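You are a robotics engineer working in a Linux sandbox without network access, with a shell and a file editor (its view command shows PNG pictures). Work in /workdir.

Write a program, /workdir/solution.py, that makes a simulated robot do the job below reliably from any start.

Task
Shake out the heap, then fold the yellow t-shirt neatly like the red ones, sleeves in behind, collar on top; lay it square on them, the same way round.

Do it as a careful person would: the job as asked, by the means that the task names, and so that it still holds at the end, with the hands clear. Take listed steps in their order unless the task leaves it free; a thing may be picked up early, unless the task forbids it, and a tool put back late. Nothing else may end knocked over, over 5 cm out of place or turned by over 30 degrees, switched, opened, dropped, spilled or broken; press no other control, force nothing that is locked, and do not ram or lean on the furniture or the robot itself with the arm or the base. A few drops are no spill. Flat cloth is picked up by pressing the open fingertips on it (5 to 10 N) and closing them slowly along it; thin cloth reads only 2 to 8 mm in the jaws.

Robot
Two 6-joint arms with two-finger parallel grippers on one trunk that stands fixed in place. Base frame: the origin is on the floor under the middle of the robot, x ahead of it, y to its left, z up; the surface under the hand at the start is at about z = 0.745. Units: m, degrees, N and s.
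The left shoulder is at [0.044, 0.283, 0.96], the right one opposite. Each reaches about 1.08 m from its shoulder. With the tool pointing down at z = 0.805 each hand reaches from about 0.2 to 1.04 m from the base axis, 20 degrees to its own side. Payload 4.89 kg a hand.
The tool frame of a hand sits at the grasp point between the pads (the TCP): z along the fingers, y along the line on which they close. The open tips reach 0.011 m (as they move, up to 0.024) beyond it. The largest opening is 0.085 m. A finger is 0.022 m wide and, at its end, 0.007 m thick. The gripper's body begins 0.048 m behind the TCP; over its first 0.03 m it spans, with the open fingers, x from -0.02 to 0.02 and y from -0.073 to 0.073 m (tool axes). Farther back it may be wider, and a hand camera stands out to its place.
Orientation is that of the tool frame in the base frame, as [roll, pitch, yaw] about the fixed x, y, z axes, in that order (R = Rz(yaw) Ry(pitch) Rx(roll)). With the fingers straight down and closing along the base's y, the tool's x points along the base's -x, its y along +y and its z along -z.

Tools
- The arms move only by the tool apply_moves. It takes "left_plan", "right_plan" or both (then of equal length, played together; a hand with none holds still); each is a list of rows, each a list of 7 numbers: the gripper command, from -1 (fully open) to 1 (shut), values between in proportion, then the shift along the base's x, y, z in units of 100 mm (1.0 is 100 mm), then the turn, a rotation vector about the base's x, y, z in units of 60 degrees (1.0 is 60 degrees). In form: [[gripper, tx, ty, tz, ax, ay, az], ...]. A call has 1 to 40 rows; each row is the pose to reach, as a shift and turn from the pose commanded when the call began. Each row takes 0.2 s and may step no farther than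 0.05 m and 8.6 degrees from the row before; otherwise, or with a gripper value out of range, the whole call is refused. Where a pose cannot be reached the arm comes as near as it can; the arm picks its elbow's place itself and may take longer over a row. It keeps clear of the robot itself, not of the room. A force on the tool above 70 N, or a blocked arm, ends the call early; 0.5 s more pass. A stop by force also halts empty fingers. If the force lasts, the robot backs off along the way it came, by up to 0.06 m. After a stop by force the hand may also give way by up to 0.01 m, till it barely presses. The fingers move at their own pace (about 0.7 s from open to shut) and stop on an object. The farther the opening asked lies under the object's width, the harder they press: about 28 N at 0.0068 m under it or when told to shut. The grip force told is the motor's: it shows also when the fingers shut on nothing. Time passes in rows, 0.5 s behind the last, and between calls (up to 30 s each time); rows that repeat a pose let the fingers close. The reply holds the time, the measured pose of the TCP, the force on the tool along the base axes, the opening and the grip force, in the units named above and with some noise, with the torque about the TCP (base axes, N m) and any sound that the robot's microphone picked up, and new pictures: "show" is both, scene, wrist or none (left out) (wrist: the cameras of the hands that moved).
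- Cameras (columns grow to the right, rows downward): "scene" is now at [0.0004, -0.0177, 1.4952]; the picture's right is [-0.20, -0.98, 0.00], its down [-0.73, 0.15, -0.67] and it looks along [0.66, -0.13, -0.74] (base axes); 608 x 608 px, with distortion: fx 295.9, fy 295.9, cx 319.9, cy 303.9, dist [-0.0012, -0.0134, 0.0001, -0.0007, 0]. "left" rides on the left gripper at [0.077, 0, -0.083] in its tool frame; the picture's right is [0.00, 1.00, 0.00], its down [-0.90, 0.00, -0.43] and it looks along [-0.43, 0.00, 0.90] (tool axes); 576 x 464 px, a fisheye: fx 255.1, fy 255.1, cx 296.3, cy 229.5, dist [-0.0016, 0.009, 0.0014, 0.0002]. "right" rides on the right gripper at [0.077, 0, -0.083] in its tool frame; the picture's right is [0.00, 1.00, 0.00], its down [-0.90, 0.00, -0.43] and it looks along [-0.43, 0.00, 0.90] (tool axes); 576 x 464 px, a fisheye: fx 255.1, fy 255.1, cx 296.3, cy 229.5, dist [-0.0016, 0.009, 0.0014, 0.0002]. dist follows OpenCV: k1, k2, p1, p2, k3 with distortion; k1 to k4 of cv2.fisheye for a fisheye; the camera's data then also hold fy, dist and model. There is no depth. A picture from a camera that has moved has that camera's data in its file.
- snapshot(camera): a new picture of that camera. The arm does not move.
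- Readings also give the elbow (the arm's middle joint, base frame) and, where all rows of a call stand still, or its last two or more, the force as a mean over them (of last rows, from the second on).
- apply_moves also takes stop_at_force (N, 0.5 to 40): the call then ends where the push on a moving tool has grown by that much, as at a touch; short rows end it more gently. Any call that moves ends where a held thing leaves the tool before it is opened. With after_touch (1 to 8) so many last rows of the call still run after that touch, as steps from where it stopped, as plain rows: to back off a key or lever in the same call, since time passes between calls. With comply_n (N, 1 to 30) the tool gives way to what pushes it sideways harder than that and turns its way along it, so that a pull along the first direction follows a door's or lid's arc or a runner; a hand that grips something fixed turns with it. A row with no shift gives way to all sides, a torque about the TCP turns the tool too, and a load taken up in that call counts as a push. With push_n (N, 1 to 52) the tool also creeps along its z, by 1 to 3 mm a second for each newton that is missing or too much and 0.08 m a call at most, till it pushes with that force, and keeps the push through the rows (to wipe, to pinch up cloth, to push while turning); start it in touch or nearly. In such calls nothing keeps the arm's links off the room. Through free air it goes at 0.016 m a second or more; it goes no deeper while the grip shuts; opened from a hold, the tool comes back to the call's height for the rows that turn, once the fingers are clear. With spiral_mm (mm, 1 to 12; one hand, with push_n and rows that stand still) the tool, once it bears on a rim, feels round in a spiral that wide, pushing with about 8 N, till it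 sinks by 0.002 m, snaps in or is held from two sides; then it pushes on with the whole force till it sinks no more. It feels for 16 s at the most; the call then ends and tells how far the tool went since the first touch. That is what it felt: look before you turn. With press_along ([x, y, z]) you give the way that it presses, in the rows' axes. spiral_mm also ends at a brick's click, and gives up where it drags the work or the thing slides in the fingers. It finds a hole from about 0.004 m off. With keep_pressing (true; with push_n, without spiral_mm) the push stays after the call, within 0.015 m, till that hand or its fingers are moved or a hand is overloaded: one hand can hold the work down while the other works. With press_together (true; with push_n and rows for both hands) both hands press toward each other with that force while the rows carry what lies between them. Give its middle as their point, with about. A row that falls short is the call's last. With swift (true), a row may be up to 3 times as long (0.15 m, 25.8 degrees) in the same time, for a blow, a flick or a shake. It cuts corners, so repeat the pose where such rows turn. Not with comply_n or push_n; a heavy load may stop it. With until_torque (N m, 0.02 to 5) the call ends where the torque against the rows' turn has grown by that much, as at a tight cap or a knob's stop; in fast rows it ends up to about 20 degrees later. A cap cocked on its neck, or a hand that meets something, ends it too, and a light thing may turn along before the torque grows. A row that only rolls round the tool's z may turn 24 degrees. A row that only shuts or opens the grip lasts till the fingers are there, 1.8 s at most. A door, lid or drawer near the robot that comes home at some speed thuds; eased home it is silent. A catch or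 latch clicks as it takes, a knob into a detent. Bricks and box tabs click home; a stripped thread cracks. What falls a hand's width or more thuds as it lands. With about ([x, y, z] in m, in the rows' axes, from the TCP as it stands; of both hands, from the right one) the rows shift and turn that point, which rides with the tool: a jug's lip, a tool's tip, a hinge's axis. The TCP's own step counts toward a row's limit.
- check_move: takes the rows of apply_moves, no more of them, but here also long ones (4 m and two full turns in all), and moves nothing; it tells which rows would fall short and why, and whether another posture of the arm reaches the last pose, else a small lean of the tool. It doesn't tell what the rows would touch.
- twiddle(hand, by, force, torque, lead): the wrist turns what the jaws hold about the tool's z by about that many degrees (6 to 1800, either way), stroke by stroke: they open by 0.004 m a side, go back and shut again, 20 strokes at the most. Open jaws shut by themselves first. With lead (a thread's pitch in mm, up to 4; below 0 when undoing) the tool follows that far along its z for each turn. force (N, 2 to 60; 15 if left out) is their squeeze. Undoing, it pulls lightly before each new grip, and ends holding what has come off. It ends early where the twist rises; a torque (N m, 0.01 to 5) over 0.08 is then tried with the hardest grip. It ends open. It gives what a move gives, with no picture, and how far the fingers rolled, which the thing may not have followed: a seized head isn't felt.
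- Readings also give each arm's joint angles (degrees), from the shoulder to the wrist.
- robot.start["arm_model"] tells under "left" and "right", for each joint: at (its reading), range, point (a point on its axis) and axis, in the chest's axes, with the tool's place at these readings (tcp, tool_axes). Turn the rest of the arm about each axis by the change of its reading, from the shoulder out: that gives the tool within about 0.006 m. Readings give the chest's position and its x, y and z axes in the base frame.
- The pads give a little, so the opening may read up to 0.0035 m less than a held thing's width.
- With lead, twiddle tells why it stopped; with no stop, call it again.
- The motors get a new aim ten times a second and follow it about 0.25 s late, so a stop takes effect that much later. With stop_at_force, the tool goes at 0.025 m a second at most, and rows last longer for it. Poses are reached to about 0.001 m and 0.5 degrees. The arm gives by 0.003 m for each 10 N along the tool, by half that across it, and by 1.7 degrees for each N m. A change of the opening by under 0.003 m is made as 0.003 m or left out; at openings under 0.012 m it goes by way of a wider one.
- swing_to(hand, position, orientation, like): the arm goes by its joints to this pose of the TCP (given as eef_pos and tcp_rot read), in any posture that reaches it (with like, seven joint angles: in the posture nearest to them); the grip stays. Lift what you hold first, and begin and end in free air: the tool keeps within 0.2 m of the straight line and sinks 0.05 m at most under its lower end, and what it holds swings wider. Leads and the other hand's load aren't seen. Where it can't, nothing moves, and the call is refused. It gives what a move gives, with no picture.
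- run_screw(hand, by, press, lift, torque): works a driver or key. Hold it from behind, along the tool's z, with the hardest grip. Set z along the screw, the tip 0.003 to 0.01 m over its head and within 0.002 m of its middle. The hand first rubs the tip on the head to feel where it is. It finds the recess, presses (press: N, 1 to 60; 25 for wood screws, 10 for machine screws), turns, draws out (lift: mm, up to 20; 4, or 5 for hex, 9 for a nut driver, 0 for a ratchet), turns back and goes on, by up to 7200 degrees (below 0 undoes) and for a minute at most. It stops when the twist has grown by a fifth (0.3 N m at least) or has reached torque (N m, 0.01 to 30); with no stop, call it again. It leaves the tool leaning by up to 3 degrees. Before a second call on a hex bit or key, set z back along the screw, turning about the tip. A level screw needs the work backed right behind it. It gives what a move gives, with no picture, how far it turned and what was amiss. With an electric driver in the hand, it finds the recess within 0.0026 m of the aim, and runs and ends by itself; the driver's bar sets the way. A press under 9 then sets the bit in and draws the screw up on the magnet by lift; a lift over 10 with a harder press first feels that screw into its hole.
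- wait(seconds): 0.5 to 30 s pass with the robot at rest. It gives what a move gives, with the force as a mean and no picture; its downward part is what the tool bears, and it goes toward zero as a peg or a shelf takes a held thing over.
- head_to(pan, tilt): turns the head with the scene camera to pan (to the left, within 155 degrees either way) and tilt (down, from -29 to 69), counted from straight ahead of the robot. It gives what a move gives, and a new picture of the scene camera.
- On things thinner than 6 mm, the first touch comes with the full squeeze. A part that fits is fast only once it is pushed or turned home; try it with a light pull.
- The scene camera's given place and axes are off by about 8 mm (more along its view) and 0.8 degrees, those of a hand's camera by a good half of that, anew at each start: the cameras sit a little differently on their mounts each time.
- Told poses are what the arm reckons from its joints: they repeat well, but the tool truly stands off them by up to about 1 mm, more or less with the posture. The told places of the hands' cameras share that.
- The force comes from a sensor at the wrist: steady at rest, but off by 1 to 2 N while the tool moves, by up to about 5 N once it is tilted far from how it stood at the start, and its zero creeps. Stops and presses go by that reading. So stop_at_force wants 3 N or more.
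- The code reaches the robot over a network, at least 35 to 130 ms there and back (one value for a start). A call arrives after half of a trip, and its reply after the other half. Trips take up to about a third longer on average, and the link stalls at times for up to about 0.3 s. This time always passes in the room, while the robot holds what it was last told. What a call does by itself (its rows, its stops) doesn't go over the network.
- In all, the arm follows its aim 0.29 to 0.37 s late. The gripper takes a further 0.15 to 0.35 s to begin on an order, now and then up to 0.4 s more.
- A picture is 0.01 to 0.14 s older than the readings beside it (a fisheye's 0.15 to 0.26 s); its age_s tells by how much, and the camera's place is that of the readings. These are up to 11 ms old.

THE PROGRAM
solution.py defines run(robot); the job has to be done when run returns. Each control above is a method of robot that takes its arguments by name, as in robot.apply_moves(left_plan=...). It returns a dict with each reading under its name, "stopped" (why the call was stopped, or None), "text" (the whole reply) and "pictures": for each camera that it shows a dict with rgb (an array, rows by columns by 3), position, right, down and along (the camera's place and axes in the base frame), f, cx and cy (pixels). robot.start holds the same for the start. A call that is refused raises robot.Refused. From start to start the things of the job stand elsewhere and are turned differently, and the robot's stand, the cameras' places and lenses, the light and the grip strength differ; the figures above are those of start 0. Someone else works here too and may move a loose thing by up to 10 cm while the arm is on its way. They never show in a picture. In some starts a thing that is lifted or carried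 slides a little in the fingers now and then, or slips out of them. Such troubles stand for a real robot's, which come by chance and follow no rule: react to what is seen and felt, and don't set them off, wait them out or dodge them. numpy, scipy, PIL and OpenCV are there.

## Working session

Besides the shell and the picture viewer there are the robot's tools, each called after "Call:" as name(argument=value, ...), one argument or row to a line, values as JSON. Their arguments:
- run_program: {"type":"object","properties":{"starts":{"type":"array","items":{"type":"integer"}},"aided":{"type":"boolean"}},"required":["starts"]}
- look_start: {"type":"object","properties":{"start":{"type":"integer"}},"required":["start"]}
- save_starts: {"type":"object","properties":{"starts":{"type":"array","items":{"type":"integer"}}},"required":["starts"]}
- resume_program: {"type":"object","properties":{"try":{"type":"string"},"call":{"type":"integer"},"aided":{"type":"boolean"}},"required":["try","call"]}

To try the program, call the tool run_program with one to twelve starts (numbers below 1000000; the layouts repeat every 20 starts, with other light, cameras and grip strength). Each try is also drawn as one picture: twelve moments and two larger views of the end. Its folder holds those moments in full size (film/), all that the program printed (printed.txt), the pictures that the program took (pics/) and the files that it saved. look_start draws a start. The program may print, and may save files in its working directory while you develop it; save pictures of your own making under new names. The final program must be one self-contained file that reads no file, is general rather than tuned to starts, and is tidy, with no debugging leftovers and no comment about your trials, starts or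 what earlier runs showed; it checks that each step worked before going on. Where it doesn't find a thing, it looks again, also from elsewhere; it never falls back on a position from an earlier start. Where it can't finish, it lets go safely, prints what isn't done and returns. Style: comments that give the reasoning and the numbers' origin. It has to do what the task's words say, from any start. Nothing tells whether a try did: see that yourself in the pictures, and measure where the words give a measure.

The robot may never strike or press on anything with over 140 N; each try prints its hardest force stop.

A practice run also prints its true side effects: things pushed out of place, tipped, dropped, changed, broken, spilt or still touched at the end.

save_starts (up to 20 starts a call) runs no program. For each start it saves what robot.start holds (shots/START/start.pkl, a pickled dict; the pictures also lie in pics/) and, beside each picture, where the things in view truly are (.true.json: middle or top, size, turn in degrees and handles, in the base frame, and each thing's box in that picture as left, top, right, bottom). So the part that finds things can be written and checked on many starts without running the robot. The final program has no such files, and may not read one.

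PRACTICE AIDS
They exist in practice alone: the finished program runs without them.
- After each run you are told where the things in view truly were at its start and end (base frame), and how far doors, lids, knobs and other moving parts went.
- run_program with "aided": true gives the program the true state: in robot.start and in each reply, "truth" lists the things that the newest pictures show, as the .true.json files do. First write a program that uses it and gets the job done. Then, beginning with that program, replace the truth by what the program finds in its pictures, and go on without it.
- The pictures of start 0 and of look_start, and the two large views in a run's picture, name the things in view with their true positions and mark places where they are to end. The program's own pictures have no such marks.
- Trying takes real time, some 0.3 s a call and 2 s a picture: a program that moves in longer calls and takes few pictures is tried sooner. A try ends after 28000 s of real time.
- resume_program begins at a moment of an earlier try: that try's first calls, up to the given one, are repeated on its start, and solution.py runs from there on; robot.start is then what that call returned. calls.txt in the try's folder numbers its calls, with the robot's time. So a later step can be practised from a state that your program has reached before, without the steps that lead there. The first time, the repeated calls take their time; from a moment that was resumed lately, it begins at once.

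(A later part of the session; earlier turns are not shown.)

```bash
cd /workdir; cat src/c_kin.py src/d_move.py src/e_pinch.py
```

```text
# --------------------------------------------------------------------------------- arm postures

# Link lengths and the arms' first axes, read off robot.start["arm_model"]; TIP is how far the
# shut fingertips reach beyond the TCP.
UPPER, FORE, OFFSET, WRIST, HAND, TIP = 0.425, 0.392, 0.134, 0.100, 0.242, 0.0235
ARM_BASE = {"left": np.array([0.06, 0.42, 0.96]), "right": np.array([0.06, -0.42, 0.96])}
# Balls that cover an arm: upper arm and elbow, forearm and wrist, gripper, then camera and fingers.
RADII = np.array([0.06] * 7 + [0.05] * 8 + [0.05, 0.045, 0.045, 0.04] + [0.025, 0.03, 0.03, 0.015])
UPPER_ARM, FROM_WRIST, BEFORE_FINGERS = slice(0, 5), slice(14, None), slice(0, -3)
TOO_STRAINED = 1.5         # each strain is 1 at a limit that still leaves about a centimetre


def tool(across, lean):
    """Fingers down and closing along `across`, then leaned to point toward `lean` (in degrees)."""
    y, lean = at(unit(across), 0), np.asarray(lean, float)
    upright = Rot.from_matrix(np.column_stack([np.cross(y, -Z), y, -Z]))
    return Rot.from_rotvec(np.stack([lean[..., 1], -lean[..., 0], 0 * lean[..., 0]], -1), degrees=True) * upright


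def ramp(x, easy, limit):
    return np.maximum(0, (x - easy) / (limit - easy))**2


def clear_of(*beyond):
    """The distance from a block, given the distances beyond its faces."""
    d = np.stack(beyond)
    return np.linalg.norm(np.maximum(d, 0), axis=0) + np.minimum(d.max(0), 0)


def posture(hand, tip, turns, table):
    """Strain, covering balls and last joint (degrees) of an arm, elbow up, for each tool orientation."""
    sign, base = (1.0 if hand == "right" else -1.0), ARM_BASE[hand]
    x, y, z = np.moveaxis(turns.as_matrix().reshape(-1, 3, 3), -1, 0)
    tcp = tip - TIP * z
    flange = tcp - HAND * z
    # Upper arm and forearm swing in one upright plane, which passes the flange at OFFSET.
    d = flange - base
    radius = np.hypot(d[:, 0], d[:, 1])
    bearing = np.arctan2(d[:, 1], d[:, 0]) - sign * np.arcsin(np.minimum(OFFSET / radius, 1))
    ahead = np.stack([np.cos(bearing), np.sin(bearing), 0 * bearing], -1)
    normal = np.cross(Z, ahead)
    link = np.cross(z, normal)
    bend = np.linalg.norm(link, axis=-1)          # 0 where the wrist is singular
    link /= bend[:, None] + 1e-9
    wrist = flange - WRIST * link
    out, rise = ((wrist - base) * ahead).sum(-1), wrist[:, 2] - base[2]
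    span = np.hypot(out, rise)
    fold = np.arccos(np.clip((span**2 - UPPER**2 - FORE**2) / (2 * UPPER * FORE), -1, 1))
    pitch = np.arctan2(out, rise) - np.arctan2(FORE * np.sin(fold), UPPER + FORE * np.cos(fold))
    elbow = base + UPPER * (np.sin(pitch)[:, None] * ahead + np.cos(pitch)[:, None] * Z)
    roll = np.degrees(np.arctan2(-(y * link).sum(-1), -(x * link).sum(-1)))

    def line(a, b, n):
        return [a + (b - a) * t for t in np.linspace(0, 1, n)]

    aside = sign * OFFSET * normal
    balls = np.stack(line(base + aside, elbow + aside, 6) + line(elbow, wrist - aside, 7)
                     + line(wrist - aside, wrist + 0.15 * aside, 3)[1:] + line(flange - 0.02 * z, tcp - 0.08 * z, 4)
                     + [tcp + 0.077 * x - 0.083 * z, tcp - 0.05 * z + 0.04 * y, tcp - 0.05 * z - 0.04 * y, tcp], 1)
    u, v = np.moveaxis(table.uv(balls), -1, 0)
    bx, by, bz = np.moveaxis(balls, -1, 0)

    def gap(distances, part=slice(None)):
        return (distances - RADII)[:, part].min(-1)

    own = np.linalg.norm(balls[:, FROM_WRIST, None] - balls[:, None, UPPER_ARM], axis=-1).min((1, 2))
    strains = [
        ramp(span, 0.775, 0.812), ramp(span, 0.25, 0.17), ramp(radius, 0.23, 0.16), ramp(out, 0.08, 0.0),
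        ramp(bend, 0.55, 0.25), ramp(abs(roll), 130, 168), ramp(own, 0.19, 0.145),
        # The robot's own mounting plate and the post of its head.
        ramp(gap(clear_of(bx - 0.135, bz - 0.81), FROM_WRIST), 0.05, 0.018),
        ramp(gap(clear_of(bx, abs(by) - 0.03), FROM_WRIST), 0.08, 0.04),
        # The furniture round the table, measured from its corner in the pictures: the wall shelf
        # behind its left end, the rack in front of its right end, the wall, and the top itself.
        ramp(gap(clear_of(0.46 - u, v + 0.01, 1.04 - bz)), 0.05, 0.01),
        ramp(gap(clear_of(u, 0.91 - v, bz - 1.32)), 0.05, 0.01),
        ramp(gap(0.8 - u), 0.08, 0.02),
        ramp(gap(bz - min(tip[2], PILE_TOP), BEFORE_FINGERS), 0.025, 0.003)]
    posture.terms = dict(zip("span fold axis back wrist roll own plate head shelf rack wall top".split(), strains))  #dbg
    return sum(strains), balls, roll


def crowding(a, b):
    """The strain between each of one arm's postures and each of the other's."""
    gaps = np.linalg.norm(a[:, None, :, None] - b[None, :, None, :], axis=-1) - RADII[:, None] - RADII
    return ramp(gaps.min((2, 3)), 0.06, 0.015)


class Goal:
    """A place for the fingertips, the line on which they close and their opening (None: as it is).

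    The tool leans as told unless that strains the arm; `give` (degrees) says how readily it departs
    from that. With `level` it departs only about the closing line, so that both tips still touch.
    """

    def __init__(self, p, across, width=None, lean=(0, 0), level=False, give=50):
        self.p, self.across, self.width = np.array(p, float), unit(across), width
        self.lean, self.level, self.give = np.asarray(lean, float), level, give

    def leans(self):
        if self.level:
            return self.lean + np.arange(-40, 41, 5.0)[:, None] * side(self.across)
        rings = [(0, 1), (8, 8), (16, 8), (25, 12), (35, 12), (47, 16), (60, 16)]
        return np.array([self.lean] + [r * heading(2 * np.pi * k / n) for r, n in rings for k in range(n)])


def best_leans(goals, table, standing, before):
    """Leans for the goals {hand: Goal}, their strain, and the lesser cost of leaning otherwise than
    wished or than `before`. `standing` lists the balls of an arm that holds still."""
    options = {}
    for hand, goal in goals.items():
        leans = goal.leans()
        strain, balls, _ = posture(hand, goal.p, tool(goal.across, leans), table)
        strain += sum(crowding(balls, other)[:, 0] for other in standing)
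        cost = 0.4 * (np.linalg.norm(leans - goal.lean, axis=1) / goal.give)**2
        if hand in before:
            cost += 0.2 * (np.linalg.norm(leans - before[hand].lean, axis=1) / 50)**2
        keep = np.argsort(strain + cost)[:30]
        options[hand] = leans[keep], strain[keep], cost[keep], balls[keep]
    if len(options) == 1:
        (hand, (leans, strain, cost, _)), = options.items()
        return {hand: leans[0]}, strain[0], cost[0]
    leans, strain, cost, balls = zip(options["left"], options["right"])
    strain = strain[0][:, None] + strain[1] + crowding(*balls)
    cost = cost[0][:, None] + cost[1]
    i, j = np.unravel_index(np.argmin(strain + cost), strain.shape)
    return {"left": leans[0][i], "right": leans[1][j]}, strain[i, j], cost[i, j]


# ---------------------------------------------------------------------------------------- moving

SHUT, OPEN = 0.0, 0.085
EMPTY = 0.001              # shut jaws read under this; the thinnest pinch of cloth reads 0.002


class Arms:
    """Moves the fingertips through goals, and watches that they get there and keep the cloth."""

    def __init__(self, robot):
        self.robot, self.reply, self.table = robot, robot.start, None
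        self.aim = {h: self.measured(h) for h in HANDS}
        self.width = {h: self.reply[h + "_gripper_width"] for h in HANDS}
        self.holding = set()

    def measured(self, hand):
        return np.array(self.reply[hand + "_eef_pos"]), Rot.from_euler("xyz", self.reply[hand + "_tcp_rot"], degrees=True)

    def now(self, hand):
        """The pose last commanded, as a Goal."""
        tcp, turn = self.aim[hand]
        z = turn.apply(Z)
        lean = unit(z[:2]) * np.degrees(np.arccos(np.clip(-z[2], -1, 1)))
        upright = Rot.from_rotvec([-lean[1], lean[0], 0], degrees=True) * turn
        return Goal(tcp + TIP * z, upright.apply([0, 1, 0])[:2], None, lean)

    def moved(self, hand, shift, width=None):
        now = self.now(hand)
        return Goal(now.p + shift, now.across, width, now.lean, give=20)

    def lift_force(self, hand):
        return self.reply[hand + "_wrist_force"][2]

    def has_cloth(self, hand):
        return self.reply[hand + "_gripper_width"] > EMPTY

    def send(self, rows, **options):
        """Plays rows {hand: [(TCP, orientation, opening)]}, at most 40 to a call."""
        for first in range(0, len(next(iter(rows.values()))), 40):
            part = {h: rows[h][first:first + 40] for h in rows}
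            plans = {h + "_plan": [[float(np.clip(1 - 2 * width / OPEN, -1, 1)), *((tcp - self.aim[h][0]) * 10).tolist(),
                                    *((turn * self.aim[h][1].inv()).as_rotvec(degrees=True) / 60).tolist()]
                                   for tcp, turn, width in part[h]] for h in part}
            try:
                self.reply = self.robot.apply_moves(**plans, **options)
            except self.robot.Refused as refusal:
                raise Setback(f"a move was refused: {refusal}")
            stopped, short = self.reply["stopped"], False
            for h in part:
                tcp, turn, self.width[h] = part[h][-1]
                reached = self.measured(h)
                off = dist(tcp, reached[0]) > 0.015 or (reached[1] * turn.inv()).magnitude() > 0.1
                self.aim[h] = reached if stopped or off else (tcp, turn)
                short |= off
            dbg_move(self, part, short)  #dbg
            lost = {h for h in self.holding if not self.has_cloth(h)}
            if lost:
                self.holding -= lost
                raise Setback("the cloth slipped out of the fingers")
            if stopped and "as much as was asked" in stopped:       # the touch that was felt for
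                return
            if stopped or short:
                raise Setback(stopped or "an arm fell short of its pose")

    def run(self, keys, step=0.045, **options):
        """Goes in straight lines through keys [{hand: Goal}], leaning just as they say."""
        hands = list(keys[0])
        rows, width, before = {h: [] for h in hands}, dict(self.width), {h: self.now(h) for h in hands}
        for key in keys:
            yaw = {h: angle(before[h].across, key[h].across) for h in hands}
            # A row may step 0.05 m and 8.6 degrees.
            n = int(np.ceil(max(max(1, dist(key[h].p, before[h].p) / step,
                                    (abs(np.degrees(yaw[h])) + dist(key[h].lean, before[h].lean)) / 8) for h in hands)))
            for h in hands:
                a, b = before[h], key[h]
                width[h] = width[h] if b.width is None else b.width
                for t in np.arange(1, n + 1) / n:
                    turn = tool(turned(a.across, t * yaw[h]), a.lean + t * (b.lean - a.lean))
                    rows[h].append((a.p + t * (b.p - a.p) - TIP * turn.apply(Z), turn, width[h]))
            before = key
        self.send(rows, **options)

    def yaw_between(self, hand, a, b):
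        """The turn from goal a to goal b, taken the way round that the last joint's range allows."""
        rolls = [posture(hand, g.p, tool(g.across, g.lean), self.table)[2][0] for g in (a, b)]
        yaw = angle(a.across, b.across)
        return yaw + 2 * np.pi * np.round((np.radians(rolls[1] - rolls[0]) - yaw) / (2 * np.pi))

    def weigh(self, steps):
        """For steps [{hand: Goal}] on their own: the keys, the worst strain and the mean cost."""
        keys, strains, costs = [], [], []
        for goals in steps:
            leans, strain, cost = best_leans(goals, self.table, [], keys[-1] if keys else {})
            keys.append({h: Goal(g.p, g.across, g.width, leans[h]) for h, g in goals.items()})
            strains.append(strain)
            costs.append(strain + cost)
        return keys, max(strains), np.mean(costs)

    def go(self, steps, **options):
        """Goes through the steps, choosing the leans anew every 0.12 m or 50 degrees on the way."""
        hands = list(steps[0])
        standing = [posture(h, self.now(h).p, self.aim[h][1], self.table)[1] for h in HANDS if h not in hands]
        keys = [{h: self.now(h) for h in hands}]
        worst = 0  #dbg
        for goals in steps:
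            before = keys[-1]
            yaw = {h: self.yaw_between(h, before[h], goals[h]) for h in hands}
            n = 1 + int(max(max(dist(goals[h].p, before[h].p) / 0.12, abs(yaw[h]) / 0.9) for h in hands))
            last = best_leans(goals, self.table, standing, {})[0] if n > 1 else None
            between = [{h: Goal(a.p + t * (goals[h].p - a.p), turned(a.across, t * yaw[h]), goals[h].width,
                                a.lean + t * (last[h] - a.lean)) for h, a in before.items()} for t in np.arange(1, n) / n]
            for part in between + [goals]:
                leans = best_leans(part, self.table, standing, keys[-1])[0]
                worst = max(worst, dbg_strain(self, part, leans, standing))  #dbg
                keys.append({h: Goal(g.p, g.across, g.width, leans[h]) for h, g in part.items()})
        if worst > 0.6: note("   strain", float(worst), len(keys), dbg_terms(self, keys[1:]))  #dbg
        self.run(keys[1:], **options)

    def shift(self, shifts, width=None, **options):
        self.run([{h: self.moved(h, d, width) for h, d in shifts.items()}], **options)

    def rising(self, hands, z):
        """The step, if one is needed, that takes the hands straight up to z."""
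        lacking = {h: max(0, z - self.now(h).p[2]) for h in hands}
        return [{h: self.moved(h, lacking[h] * Z) for h in hands}] if max(lacking.values()) > 0.02 else []

    def release(self, hands, opening=0.03):
        self.holding -= set(hands)
        self.shift({h: 0 * Z for h in hands}, opening)

    def shake(self, hands, stroke):
        """Two swift strokes to and fro; each turning pose is repeated so that it isn't cut."""
        self.send({h: [(self.aim[h][0] + k * at(stroke, 0), self.aim[h][1], SHUT) for k in (1, 1, 0, 0, 1, 1, 0, 0, 0)]
                   for h in hands}, swift=True)


# -------------------------------------------------------------------------------------- pinching

HOVER = 0.075              # from this height a hand's camera shows the cloth between the fingers
PRESS = 6.0                # within the 5 to 10 N that the task names for taking up flat cloth


class Grasp:
    """A pinch: the fingertips, `opening` apart along `across`, pressed on a surface at height z.

    The hand's own close view corrects its place, so that the cloth's `edges`, each given as (way
    out, distance), lie that far from it. A `tip` (way out, distance, depth) is an end of the cloth.
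    """

    def __init__(self, p, across, opening, edges=(), tip=None, z=TOP, lean=(0, 0)):
        self.p, self.across, self.opening = np.array(p, float), unit(across), opening
        self.edges, self.tip, self.z, self.lean = edges, tip, z, lean

    def facing(self, sign):
        return Grasp(self.p, sign * self.across, self.opening, self.edges, self.tip, self.z, self.lean)

    def goal(self, height):
        return Goal(at(self.p, self.z + height), self.across, self.opening, self.lean, level=True, give=35)

    def touching(self, height):
        """The goal at which the lowest corner of the leaning fingers is that high over the surface."""
        tilts = np.radians([self.lean @ side(self.across), self.lean @ self.across])
        corner = abs(np.sin(tilts)) @ [0.009, self.opening / 2 + 0.005]
        return Goal(at(self.p, self.z + corner + height), self.across, None, self.lean)

    def aim(self, cam):
        view = View(cam, self.p, 0.1, 0.001, self.z + 0.004)
        cloth = closed(opened(view.yellow, 2), 3)
        was = self.p.copy()  #dbg
        if self.tip:
            out, inset, depth = self.tip
            x, y = np.moveaxis(Frame(self.p + inset * out, out).xy(view.xy), -1, 0)
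            end = largest(cloth & (abs(x) < 0.05) & (abs(y) < 0.045))
            if not end.any() or y[end].max() > 0.04:
                dbg_view("aimfail", view, cloth, [was])  #dbg
                raise Setback("the cloth is not where it was")
            self.p = end_of(view.xy[end], out, depth) - inset * out
        for n, (out, inset) in enumerate(self.edges):
            # A band is followed outward; it keeps 0.015 m farther off the edges still to be found.
            band = Frame(self.p + inset * out - 0.015 * sum(later for later, _ in self.edges[n + 1:]), out)
            ys = np.arange(-0.035, 0.04, 0.001)
            covered = view.value(cloth, band.at(np.linspace(-0.008, 0.008, 7)[:, None], ys[:, None, None])).mean(1) > 0.5
            if not covered.any() or covered[-4:].any():
                dbg_view("aimfail", view, cloth, [was])  #dbg
                raise Setback("the cloth is not where it was")
            self.p = self.p + out * ys[covered][-1]
        dbg_view("aim", view, cloth, [was, self.p]); note("  aim", self.p - was)  #dbg
        return self.p


class Hands(Arms):
    """Takes up cloth with one hand or both."""

    def choose(self, options, then=lambda grasps: []):
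        """Of options [{hand: Grasp}], each either way round, the grasps with which the pinch and
        the steps then(grasps) come easiest, and their worst strain."""
        rated = []
        for option in options:
            for signs in itertools.product((1, -1), repeat=len(option)):
                grasps = {h: g.facing(sign) for (h, g), sign in zip(option.items(), signs)}
                keys, strain, cost = self.weigh([{h: g.goal(z) for h, g in grasps.items()} for z in (HOVER, 0)] + then(grasps))
                turning = sum(abs(self.yaw_between(h, self.now(h), keys[0][h])) for h in grasps)
                rated.append((strain + cost + 0.03 * turning, grasps, strain))
                rated[-1][1][next(iter(grasps))].keys = keys  #dbg
        dbg_choice(self, min(rated, key=lambda rating: rating[0]))  #dbg
        return min(rated, key=lambda rating: rating[0])[1:]

    def pinch(self, grasps):
        (key,), strain, _ = self.weigh([{h: g.goal(0) for h, g in grasps.items()}])
        if strain > TOO_STRAINED:
            raise Setback("the cloth lies out of reach")
        above = {h: Goal(g.p + HOVER * Z, g.across, g.width, g.lean, give=20) for h, g in key.items()}
        self.go(self.rising(grasps, TOP + HOVER) + [above], show="wrist")
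        free = {h: self.lift_force(h) for h in grasps}
        for h, g in grasps.items():
            g.lean = key[h].lean
            g.aim(self.reply["pictures"][h])
        self.run([{h: g.touching(0.03) for h, g in grasps.items()}])
        self.run([{h: g.touching(z) for h, g in grasps.items()} for z in (0.008, 0)], stop_at_force=PRESS + 2)
        for _ in range(6):
            lacking = {h: PRESS - (self.lift_force(h) - free[h]) for h in grasps}
            if max(map(abs, lacking.values())) < 2.5:
                break
            # The arm gives by 0.003 m for each 10 N, and the cloth a little more.
            self.shift({h: -Z * np.clip(0.0004 * force, -0.005, 0.003) for h, force in lacking.items()})
        self.shift({h: 0 * Z for h in grasps}, SHUT)
        self.holding |= {h for h in grasps if self.has_cloth(h)}
        if not self.holding >= set(grasps):
            raise Setback("a pinch caught no cloth")

    def lay_down(self, sweeps, opening):
        """Lets go, then strokes the cloth that the pinches had gathered out flat again."""
        self.release(sweeps, opening)
        self.go([{h: self.moved(h, sweep) for h, sweep in sweeps.items()}])

    def tauten(self, most):
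        """Parts the hands till the cloth between them pulls, eases it by 0.014 m, and gives their gap."""
        line = self.now("right").p - self.now("left").p
        out = unit(line) * (most - np.linalg.norm(line)) / 2
        self.shift({"left": -out, "right": out}, stop_at_force=3.5)
        if self.reply["stopped"]:
            self.shift({"left": 0.007 * unit(line), "right": -0.007 * unit(line)})
        return dist(self.now("right").p, self.now("left").p)


def abreast(middle, line, gap, z, across):
    """Goals for both hands, `gap` apart on a line that runs from the left to the right one."""
    return {h: Goal(at(middle + k * line * gap / 2, z), across[h]) for h, k in zip(HANDS, (-1, 1))}


def either_hand(grasps):
    return [dict(zip(HANDS, grasps)), dict(zip(HANDS, grasps[::-1]))]


def corner_grasps(axes, outline, end, opening, inset, z):
    """Grasps at both corners of the collar end (1) or the other end (-1) of a folded shirt."""
    grasps, out = [], end * axes.up
    for k in (1, -1):
        x, y = (axes.xy(outline) * [k, end]).T
        corner_x = np.median(x[(x > 0.05) & (y > y.max() - 0.09) & (y < y.max() - 0.05)]) - 0.018
        corner_y = y[abs(x - corner_x) < 0.006].max() - inset
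        grasps.append(Grasp(axes.at(k * corner_x, end * corner_y), out, opening, [(k * axes.left, 0.018), (out, inset)], z=z))
    return grasps
```

```bash
cd /workdir; cat -n src/f_job.py | sed -n 1,290p
```

```text
     1	# --------------------------------------------------------------------------------------- the job
     2	
     3	# Where the side folds lie from the shirt's middle: half a red shirt's width (0.106 m), plus the
     4	# 0.005 m that a closing pinch draws the cloth outward. The shoulders widen when the packet hangs.
     5	FOLD_AT_HEM, FOLD_AT_SLEEVE = 0.111, 0.108
     6	SHORT_OF_HEM = 0.018       # the shoulders are laid so far short of the hem; the collar makes that up
     7	MOST_SETBACKS, MOST_SECONDS = 12, 1200     # the work gives up after five times its usual length
     8	TOW_PUSH = 0.0  #dbg
     9	TOW_LIFT = 0.0  #dbg
    10	ASIDE = 0.0  #dbg
    11	
    12	
    13	class Job:
    14	    """The steps of the work. Each first looks whether the shirt is as that step needs it."""
    15	
    16	    def __init__(self, robot):
    17	        self.robot, self.hands = robot, Hands(robot)
    18	        self.table = self.pile = self.pile_shape = self.sheet = None
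    19	        self.place = None              # where the shirt was last seen or left
    20	        self.bias = np.zeros(2)        # by how much the right hand's camera misplaces things
    21	        self.last_look = (None, None, None)
    22	        self.ease = 0.0                # how much farther out the next side fold is to lie
    23	        self.repeats = 0               # how often the present step has met with a setback
    24	
    25	    def opening(self, usual):
    26	        """A pinch takes more cloth when its step is being repeated."""
    27	        return usual + 0.005 * self.repeats
    28	
    29	    # ---- looking
    30	
    31	    def spot(self, colour, cams=()):
    32	        """The rough place of the yellow or the red cloth, and the pictures; the head turns till it shows."""
    33	        turns = (self.robot.head_to(pan=pan, tilt=45)["pictures"]["scene"] for pan in (-15, -50, 25, -85))
    34	        for cam in itertools.chain(cams, turns):
    35	            view = View(cam, [0.65, -0.15], 0.8, 0.004, TOP + 0.03)
    36	            cloth = view.garment(getattr(view, colour))
    37	            if view.area(cloth) > 0.008:           # a third of the heap
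    38	                return view.xy[cloth].mean(0), cam
    39	        raise Setback(f"no {colour} shirt is in view")
    40	
    41	    def parked(self, hand):
    42	        return Goal(at(self.table.at(0.15, -0.12 if hand == "left" else 0.6), 1.07), -self.table.v, OPEN)
    43	
    44	    def look(self, centre, z, across=None):
    45	        """A view from the right hand, high enough to show the whole shirt between and before the fingers."""
    46	        reply, place, cam = self.last_look
    47	        if reply is not self.hands.reply or across is not None or dist(place, centre) > 0.04:
    48	            across = -self.table.v if across is None else across
    49	            above = Goal(at(centre - 0.03 * side(across), TOP + 0.375), across, OPEN, give=15)
    50	            self.hands.go(self.hands.rising(HANDS, PILE_TOP + 0.1) + [{"left": self.parked("left"), "right": above}], show="wrist")
    51	            cam = self.hands.reply["pictures"]["right"]
    52	            cam = dict(cam, position=cam["position"] - at(self.bias, 0))
    53	            self.last_look = self.hands.reply, centre, cam
    54	        return View(cam, centre, 0.42, 0.002, z, self.table.u)
    55	
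    56	    def look_at_shirt(self, z=TOP + 0.003):
    57	        for _ in range(4):
    58	            view = self.look(self.place, z)
    59	            if view.area(view.shirt) < 0.005:
    60	                self.place = self.spot("yellow")[0]
    61	            elif dist(view.xy[view.shirt].mean(0), self.place) > 0.08:
    62	                self.place = view.xy[view.shirt].mean(0)
    63	            else:
    64	                dbg_view(self.step, view, None); dbg_truth(self.hands, self.step)  #dbg
    65	                return view
    66	        raise Setback("the yellow shirt is not to be seen from above")
    67	
    68	    def look_at_pile(self, place, across=None):
    69	        for _ in range(3):
    70	            view = self.look(place, PILE_TOP - 0.006, across)      # the height of its rounded edges
    71	            red = view.garment(view.red)
    72	            pile = find_folded(view, red)
    73	            if pile and dist(pile.o, place) < 0.06:
    74	                dbg_view("pile", view, red); note("pile", pile.o, pile.up, pile.size, pile.print_at)  #dbg
    75	                return pile, view.cam
    76	            place = view.xy[red].mean(0) if red.any() else self.spot("red")[0]
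    77	        raise Setback("the pile of red shirts is not to be made out")
    78	
    79	    def survey(self):
    80	        pictures = self.robot.start["pictures"]
    81	        cams = [pictures[name] for name in ("scene", "right", "left")]
    82	        self.place, cam = self.spot("yellow", cams)
    83	        self.table = self.hands.table = find_table(cams + [cam] * all(cam is not c for c in cams), self.place)
    84	        if self.table is None:
    85	            raise Setback("the table is not to be made out")
    86	        note("table", self.table.o, np.degrees(self.table.yaw))  #dbg
    87	        # The camera's error turns with the hand. So the pile truly lies halfway between where two
    88	        # opposite views show it, and their difference gives the error in the usual view.
    89	        self.bias = np.zeros(2)
    90	        one = self.look_at_pile(self.spot("red", cams)[0], self.table.u)[0]
    91	        other = self.look_at_pile(one.o, -self.table.u)[0]
    92	        self.pile = one
    93	        if dist(one.o, other.o) < 0.04:                            # else the pile has been moved meanwhile
    94	            self.bias, self.pile.o = side(one.o - other.o) / 2, (one.o + other.o) / 2
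    95	        # From right above its corner the table is seen more exactly; but the views have to agree.
    96	        close = find_table([self.look(self.table.at(0.12, 0.2), TOP).cam], self.place)
    97	        if close and dist(close.o, self.table.o) < 0.04 and abs(close.yaw - self.table.yaw) < np.radians(4):
    98	            self.table = self.hands.table = close
    99	        note("table", self.table.o, np.degrees(self.table.yaw), "bias", self.bias, "pile", self.pile.o)  #dbg
   100	
   101	    def surface(self, p):
   102	        return PILE_TOP if (abs(self.pile.xy(p)) < self.pile.size / 2).all() else TOP
   103	
   104	    def site(self, u, aside=0.0):
   105	        """A point on the middle line of the free end of the table, between its edge and the pile."""
   106	        free = self.table.uv(self.pile.corners())[:, 1].min()
   107	        return self.table.at(u, np.clip(free - 0.24, 0.18, 0.23) + aside)
   108	
   109	    # ---- shaking out
   110	
   111	    def shake_out(self):
   112	        """Lifts and spreads the shirt till its hem shows."""
   113	        view = self.look_at_shirt(TOP + 0.02)
   114	        self.unfold(view, find_tips(view))
   115	        for _ in range(4):
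   116	            view = self.look_at_shirt()
   117	            if find_hem(view):
   118	                return
   119	            # What the left hand held last is an end of the shirt, and so the best thing to lift next.
   120	            left_end = end_of(view.xy[view.shirt], -self.table.v), -self.table.v
   121	            self.unfold(view, [left_end] + find_tips(view))
   122	
   123	    def unfold(self, view, tips):
   124	        hands, table = self.hands, self.table
   125	        grasps, others = [], opened(view.green | view.red, 2)
   126	        for end, out in tips:
   127	            # The fingers need the table under them, and must keep off the other garments.
   128	            for inset in (0.018, 0.035, 0.05):
   129	                p = end - inset * out
   130	                if table.uv(p).min() > 0.015 and not others[np.linalg.norm(view.xy - p, axis=-1) < 0.035].any():
   131	                    grasps.append(Grasp(p, side(out), 0.05, tip=(out, inset, 0.025), z=self.surface(p) + 0.002))
   132	                    break
   133	        if not grasps:                             # no tip lies free on the table: take the middle
   134	            middle = view.xy[np.unravel_index(ndi.distance_transform_edt(view.shirt).argmax(), view.shirt.shape)]
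   135	            grasps = [Grasp(middle, table.v, 0.06, z=self.surface(middle) + 0.005)]
   136	        grasp = hands.choose([{"right": grasps[self.repeats % len(grasps)]}])[0]["right"]
   137	        hands.pinch({"right": grasp})
   138	        self.place = self.site(0.25)
   139	
   140	        def right_hand(p, height):
   141	            return {"right": Goal(at(p, TOP + height), grasp.across)}
   142	
   143	        # By a sleeve the shirt hangs 0.55 m long. Drawn to the right as it is lowered, it trails its other end.
   144	        hands.go([right_hand(grasp.p, 0.15), right_hand(self.site(0.25, -0.03), 0.33), right_hand(self.site(0.25, -0.05), 0.57)])
   145	        hands.shake(["right"], -0.08 * table.u)
   146	        hands.go([right_hand(self.site(0.25, -0.12), 0.53), right_hand(self.site(0.25, 0.22), 0.28)])
   147	        view = self.look_from_left(self.site(0.25, -0.15), 0.185, table.u, 0.27)
   148	        end = end_of(view.xy[view.shirt], -table.v, 0.008)
   149	        hands.pinch(hands.choose([{"left": Grasp(end + 0.014 * table.v, table.u, self.opening(0.036), tip=(-table.v, 0.014, 0.008))}])[0])
   150	        self.spread()
   151	        hands.release(["left"])
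   152	        view = self.look_from_left(self.site(0.25, -0.11), 0.285, -table.v, 0.42)
   153	        if not find_hem(view):
   154	            # The hands had two corners across the shirt; the corner that hung down lies next to the right hand's.
   155	            cloth, out = view.xy[view.shirt], unit(table.u - 0.5 * table.v)
   156	            end = end_of(cloth[cloth @ table.u > (cloth @ table.u).max() - 0.06], out)
   157	            hands.pinch(hands.choose([{"left": Grasp(end - 0.02 * out, side(out), 0.045, tip=(out, 0.02, 0.02))}])[0])
   158	            self.spread()
   159	        hands.release(sorted(hands.holding))
   160	
   161	    def look_from_left(self, p, height, across, half):
   162	        """A view from the left hand, while the right one holds the shirt."""
   163	        self.hands.go(self.hands.rising(["left"], TOP + 0.11) + [{"left": Goal(at(p, TOP + height), across, OPEN)}], show="wrist")
   164	        view = View(self.hands.reply["pictures"]["left"], p + 0.07 * self.table.v, half, 0.002, TOP + 0.004)
   165	        dbg_view("left", view, view.shirt); dbg_truth(self.hands, "left")  #dbg
   166	        if not view.shirt.any():
   167	            raise Setback("the shirt's free end is not in view")
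   168	        return view
   169	
   170	    def spread(self):
   171	        """Stretches the shirt between the hands, shakes it, and lays it out toward the robot."""
   172	        hands, table = self.hands, self.table
   173	        across = {h: hands.now(h).across for h in HANDS}
   174	
   175	        def held(u, height, gap):
   176	            return abreast(self.site(u, -0.01), table.v, gap, TOP + height, across)
   177	
   178	        gap = min(dist(hands.now("left").p, hands.now("right").p) - 0.03, 0.44)
   179	        hands.go([held(0.27, 0.2, gap), held(0.28, 0.4, gap)])
   180	        gap = hands.tauten(0.52)                   # the span of the sleeves
   181	        note("gap", gap)  #dbg
   182	        hands.shake(HANDS, -0.1 * table.u)
   183	        last = held(0.11, 0.032, min(gap, 0.48))
   184	        last["right"].p[2] = PILE_TOP + 0.02       # it may end over the pile's edge
   185	        hands.go([held(0.38, 0.36, gap), held(0.16, 0.11, gap), last])
   186	
   187	    # ---- laying flat
   188	
   189	    def lay_flat(self):
   190	        """Lays the shirt out by its hem; should it come face up, it is turned by its left sleeve."""
   191	        for _ in range(3):
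   192	            view = self.look_at_shirt()
   193	            hem = find_hem(view)
   194	            if not hem:
   195	                raise Spoilt("the hem does not show")
   196	            self.lay_by_hem(view, *hem)
   197	            view = self.look_at_shirt()
   198	            if view.area(view.blue & view.shirt) < 0.001:
   199	                return self.check_flat(view)
   200	            cloth = view.xy[view.shirt]
   201	            sleeve = cloth[self.table.uv(cloth)[:, 0] < self.table.uv(self.place)[0] - 0.05]
   202	            self.unfold(view, [(end_of(sleeve, -self.table.v), -self.table.v)])
   203	        raise Spoilt("the shirt keeps coming face up")
   204	
   205	    def lay_steps(self, grasps, inward, hem_u):
   206	        table, line = self.table, grasps["right"].p - grasps["left"].p
   207	        gap, hang = np.linalg.norm(line) - 0.015, LENGTH - 0.015       # the pinches gather some cloth
   208	
   209	        def held(u, height):
   210	            return abreast(self.site(u), table.v, gap, TOP + height, {h: table.v * np.sign(g.across @ line) for h, g in grasps.items()})
   211	
   212	        lift = abreast(grasps["left"].p + line / 2 + 0.02 * inward, unit(line), gap, TOP + 0.08, {h: g.across for h, g in grasps.items()})
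   213	        # The collar touches down near the table's front edge, but not nearer to the robot than the
   214	        # arms can hold it; then the hands sink by as much as they advance.
   215	        near = max(hem_u - hang, (0.24 - self.site(0)[0]) / table.u[0])
   216	        return [lift, held(0.25, 0.28), held(0.22, hang + 0.06), held(near, hang + 0.03), held(near, hang),
   217	                held(hem_u - 0.035, 0.037), held(hem_u, 0.007)]
   218	
   219	    def lay_by_hem(self, view, a, b, inward):
   220	        hands, table = self.hands, self.table
   221	        if (b - a) @ table.v < 0:
   222	            a, b = b, a
   223	        line, opening = unit(b - a), self.opening(0.035)
   224	        inset = opening / 2 - 0.003                # the outer finger stands on the cloth's very edge
   225	        corners = {h: Grasp(corner - inset * out + 0.012 * inward, line, opening, [(out, inset), (-inward, 0.012)])
   226	                   for h, corner, out in (("left", a, -line), ("right", b, line))}
   227	        # The hem goes as far back as the arms and the green heap behind it allow.
   228	        green = table.uv(view.xy[opened(view.green, 3)])
   229	        room = green[abs(green[:, 1] - table.uv(self.site(0))[1]) < WIDTH / 2 + 0.02, 0].min(initial=1.0)
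   230	        for hem_u in np.arange(np.clip(room - 0.03, 0.44, 0.49), 0.39, -0.015):
   231	            grasps = hands.choose([corners], lambda grasps: self.lay_steps(grasps, inward, hem_u))[0]
   232	            if hands.weigh(self.lay_steps(grasps, inward, hem_u)[-1:])[1] < 0.8:
   233	                break
   234	        note("  lay", room, hem_u)  #dbg
   235	        hands.pinch(grasps)
   236	        self.place = self.site(hem_u + 0.012 - LENGTH / 2)
   237	        steps = self.lay_steps(grasps, inward, hem_u)
   238	        hands.go(steps[:3])
   239	        hands.shake(HANDS, -0.1 * table.u)
   240	        hands.go(steps[3:])
   241	        hands.lay_down({"left": at(-0.03 * table.v, -0.002), "right": at(0.03 * table.v, -0.002)}, 0.025)
   242	
   243	    def check_flat(self, view):
   244	        hem = find_hem(view)
   245	        if not hem or hem[2] @ self.table.u > -0.9:
   246	            raise Setback("the shirt has not come down flat")
   247	        self.sheet = fit_sheet(view, Frame((hem[0] + hem[1]) / 2, hem[2]), 0.24)
   248	        note("flat", self.sheet.o, self.sheet.up, self.sheet.size, view.area(view.shirt))  #dbg
   249	        if (abs(self.sheet.size - [WIDTH, LENGTH]) > 0.03).any() or view.area(view.shirt) < 0.9 * WIDTH * LENGTH:
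   250	            raise Setback("the shirt has not come down flat")
   251	
   252	    # ---- folding
   253	
   254	    def fold_right_side(self):
   255	        self.ease = 0.0
   256	        view = self.fold_side(1)
   257	        # The fold shifts the shirt a little, so its middle is taken anew from the side still open.
   258	        half = fit_sheet(view, self.sheet, 0.24)
   259	        self.sheet = Frame(half.at((self.sheet.size[0] - half.size[0]) / 2, 0), half.up, self.sheet.size)
   260	        # The second fold would miss as the first did: it is moved by that, and by half as much again.
   261	        self.ease = np.clip(1.5 * ((self.pile.size[0] + self.sheet.size[0]) / 2 - half.size[0]), -0.012, 0.015)
   262	        note("refit", self.sheet.o, self.sheet.up, half.size, self.ease)  #dbg
   263	
   264	    def fold_left_side(self):
   265	        self.fold_side(-1)
   266	
   267	    def fold_side(self, k):
   268	        """Folds in what lies beyond the fold line at the sleeve and at the hem: both at once if
   269	        the hands can, else one after the other."""
   270	        hands, out = self.hands, k * self.sheet.left
   271	        opening = self.opening(0.035)
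   272	        inset = opening / 2 - 0.003
   273	
   274	        def then(grasps):
   275	            return self.side_steps(k, grasps)
   276	
   277	        for _ in range(5):
   278	            view = self.look_at_shirt()
   279	            x, y = (self.sheet.xy(view.outline(view.shirt)) * [k, 1]).T
   280	            hem_at = np.median(y[(x > 0.07) & (y < 0.03)].tolist() or [0]) + 0.02
   281	            spots = []
   282	            for height in (SLEEVE_AT, hem_at):
   283	                far = x[abs(y - height) < 0.008].max(initial=0)
   284	                note("  side", k, height, far)  #dbg
   285	                # A sleeve that hangs over the table's edge is taken where it still lies on the top.
   286	                over = max(0, 0.008 - self.table.uv(self.sheet.at(k * far, height))[1])
   287	                if far > FOLD_AT_HEM + self.ease + 0.03:
   288	                    spots.append(Grasp(self.sheet.at(k * (far - over - inset), height), out, opening, [] if over else [(out, inset)]))
   289	            if not spots:
   290	                return view
```

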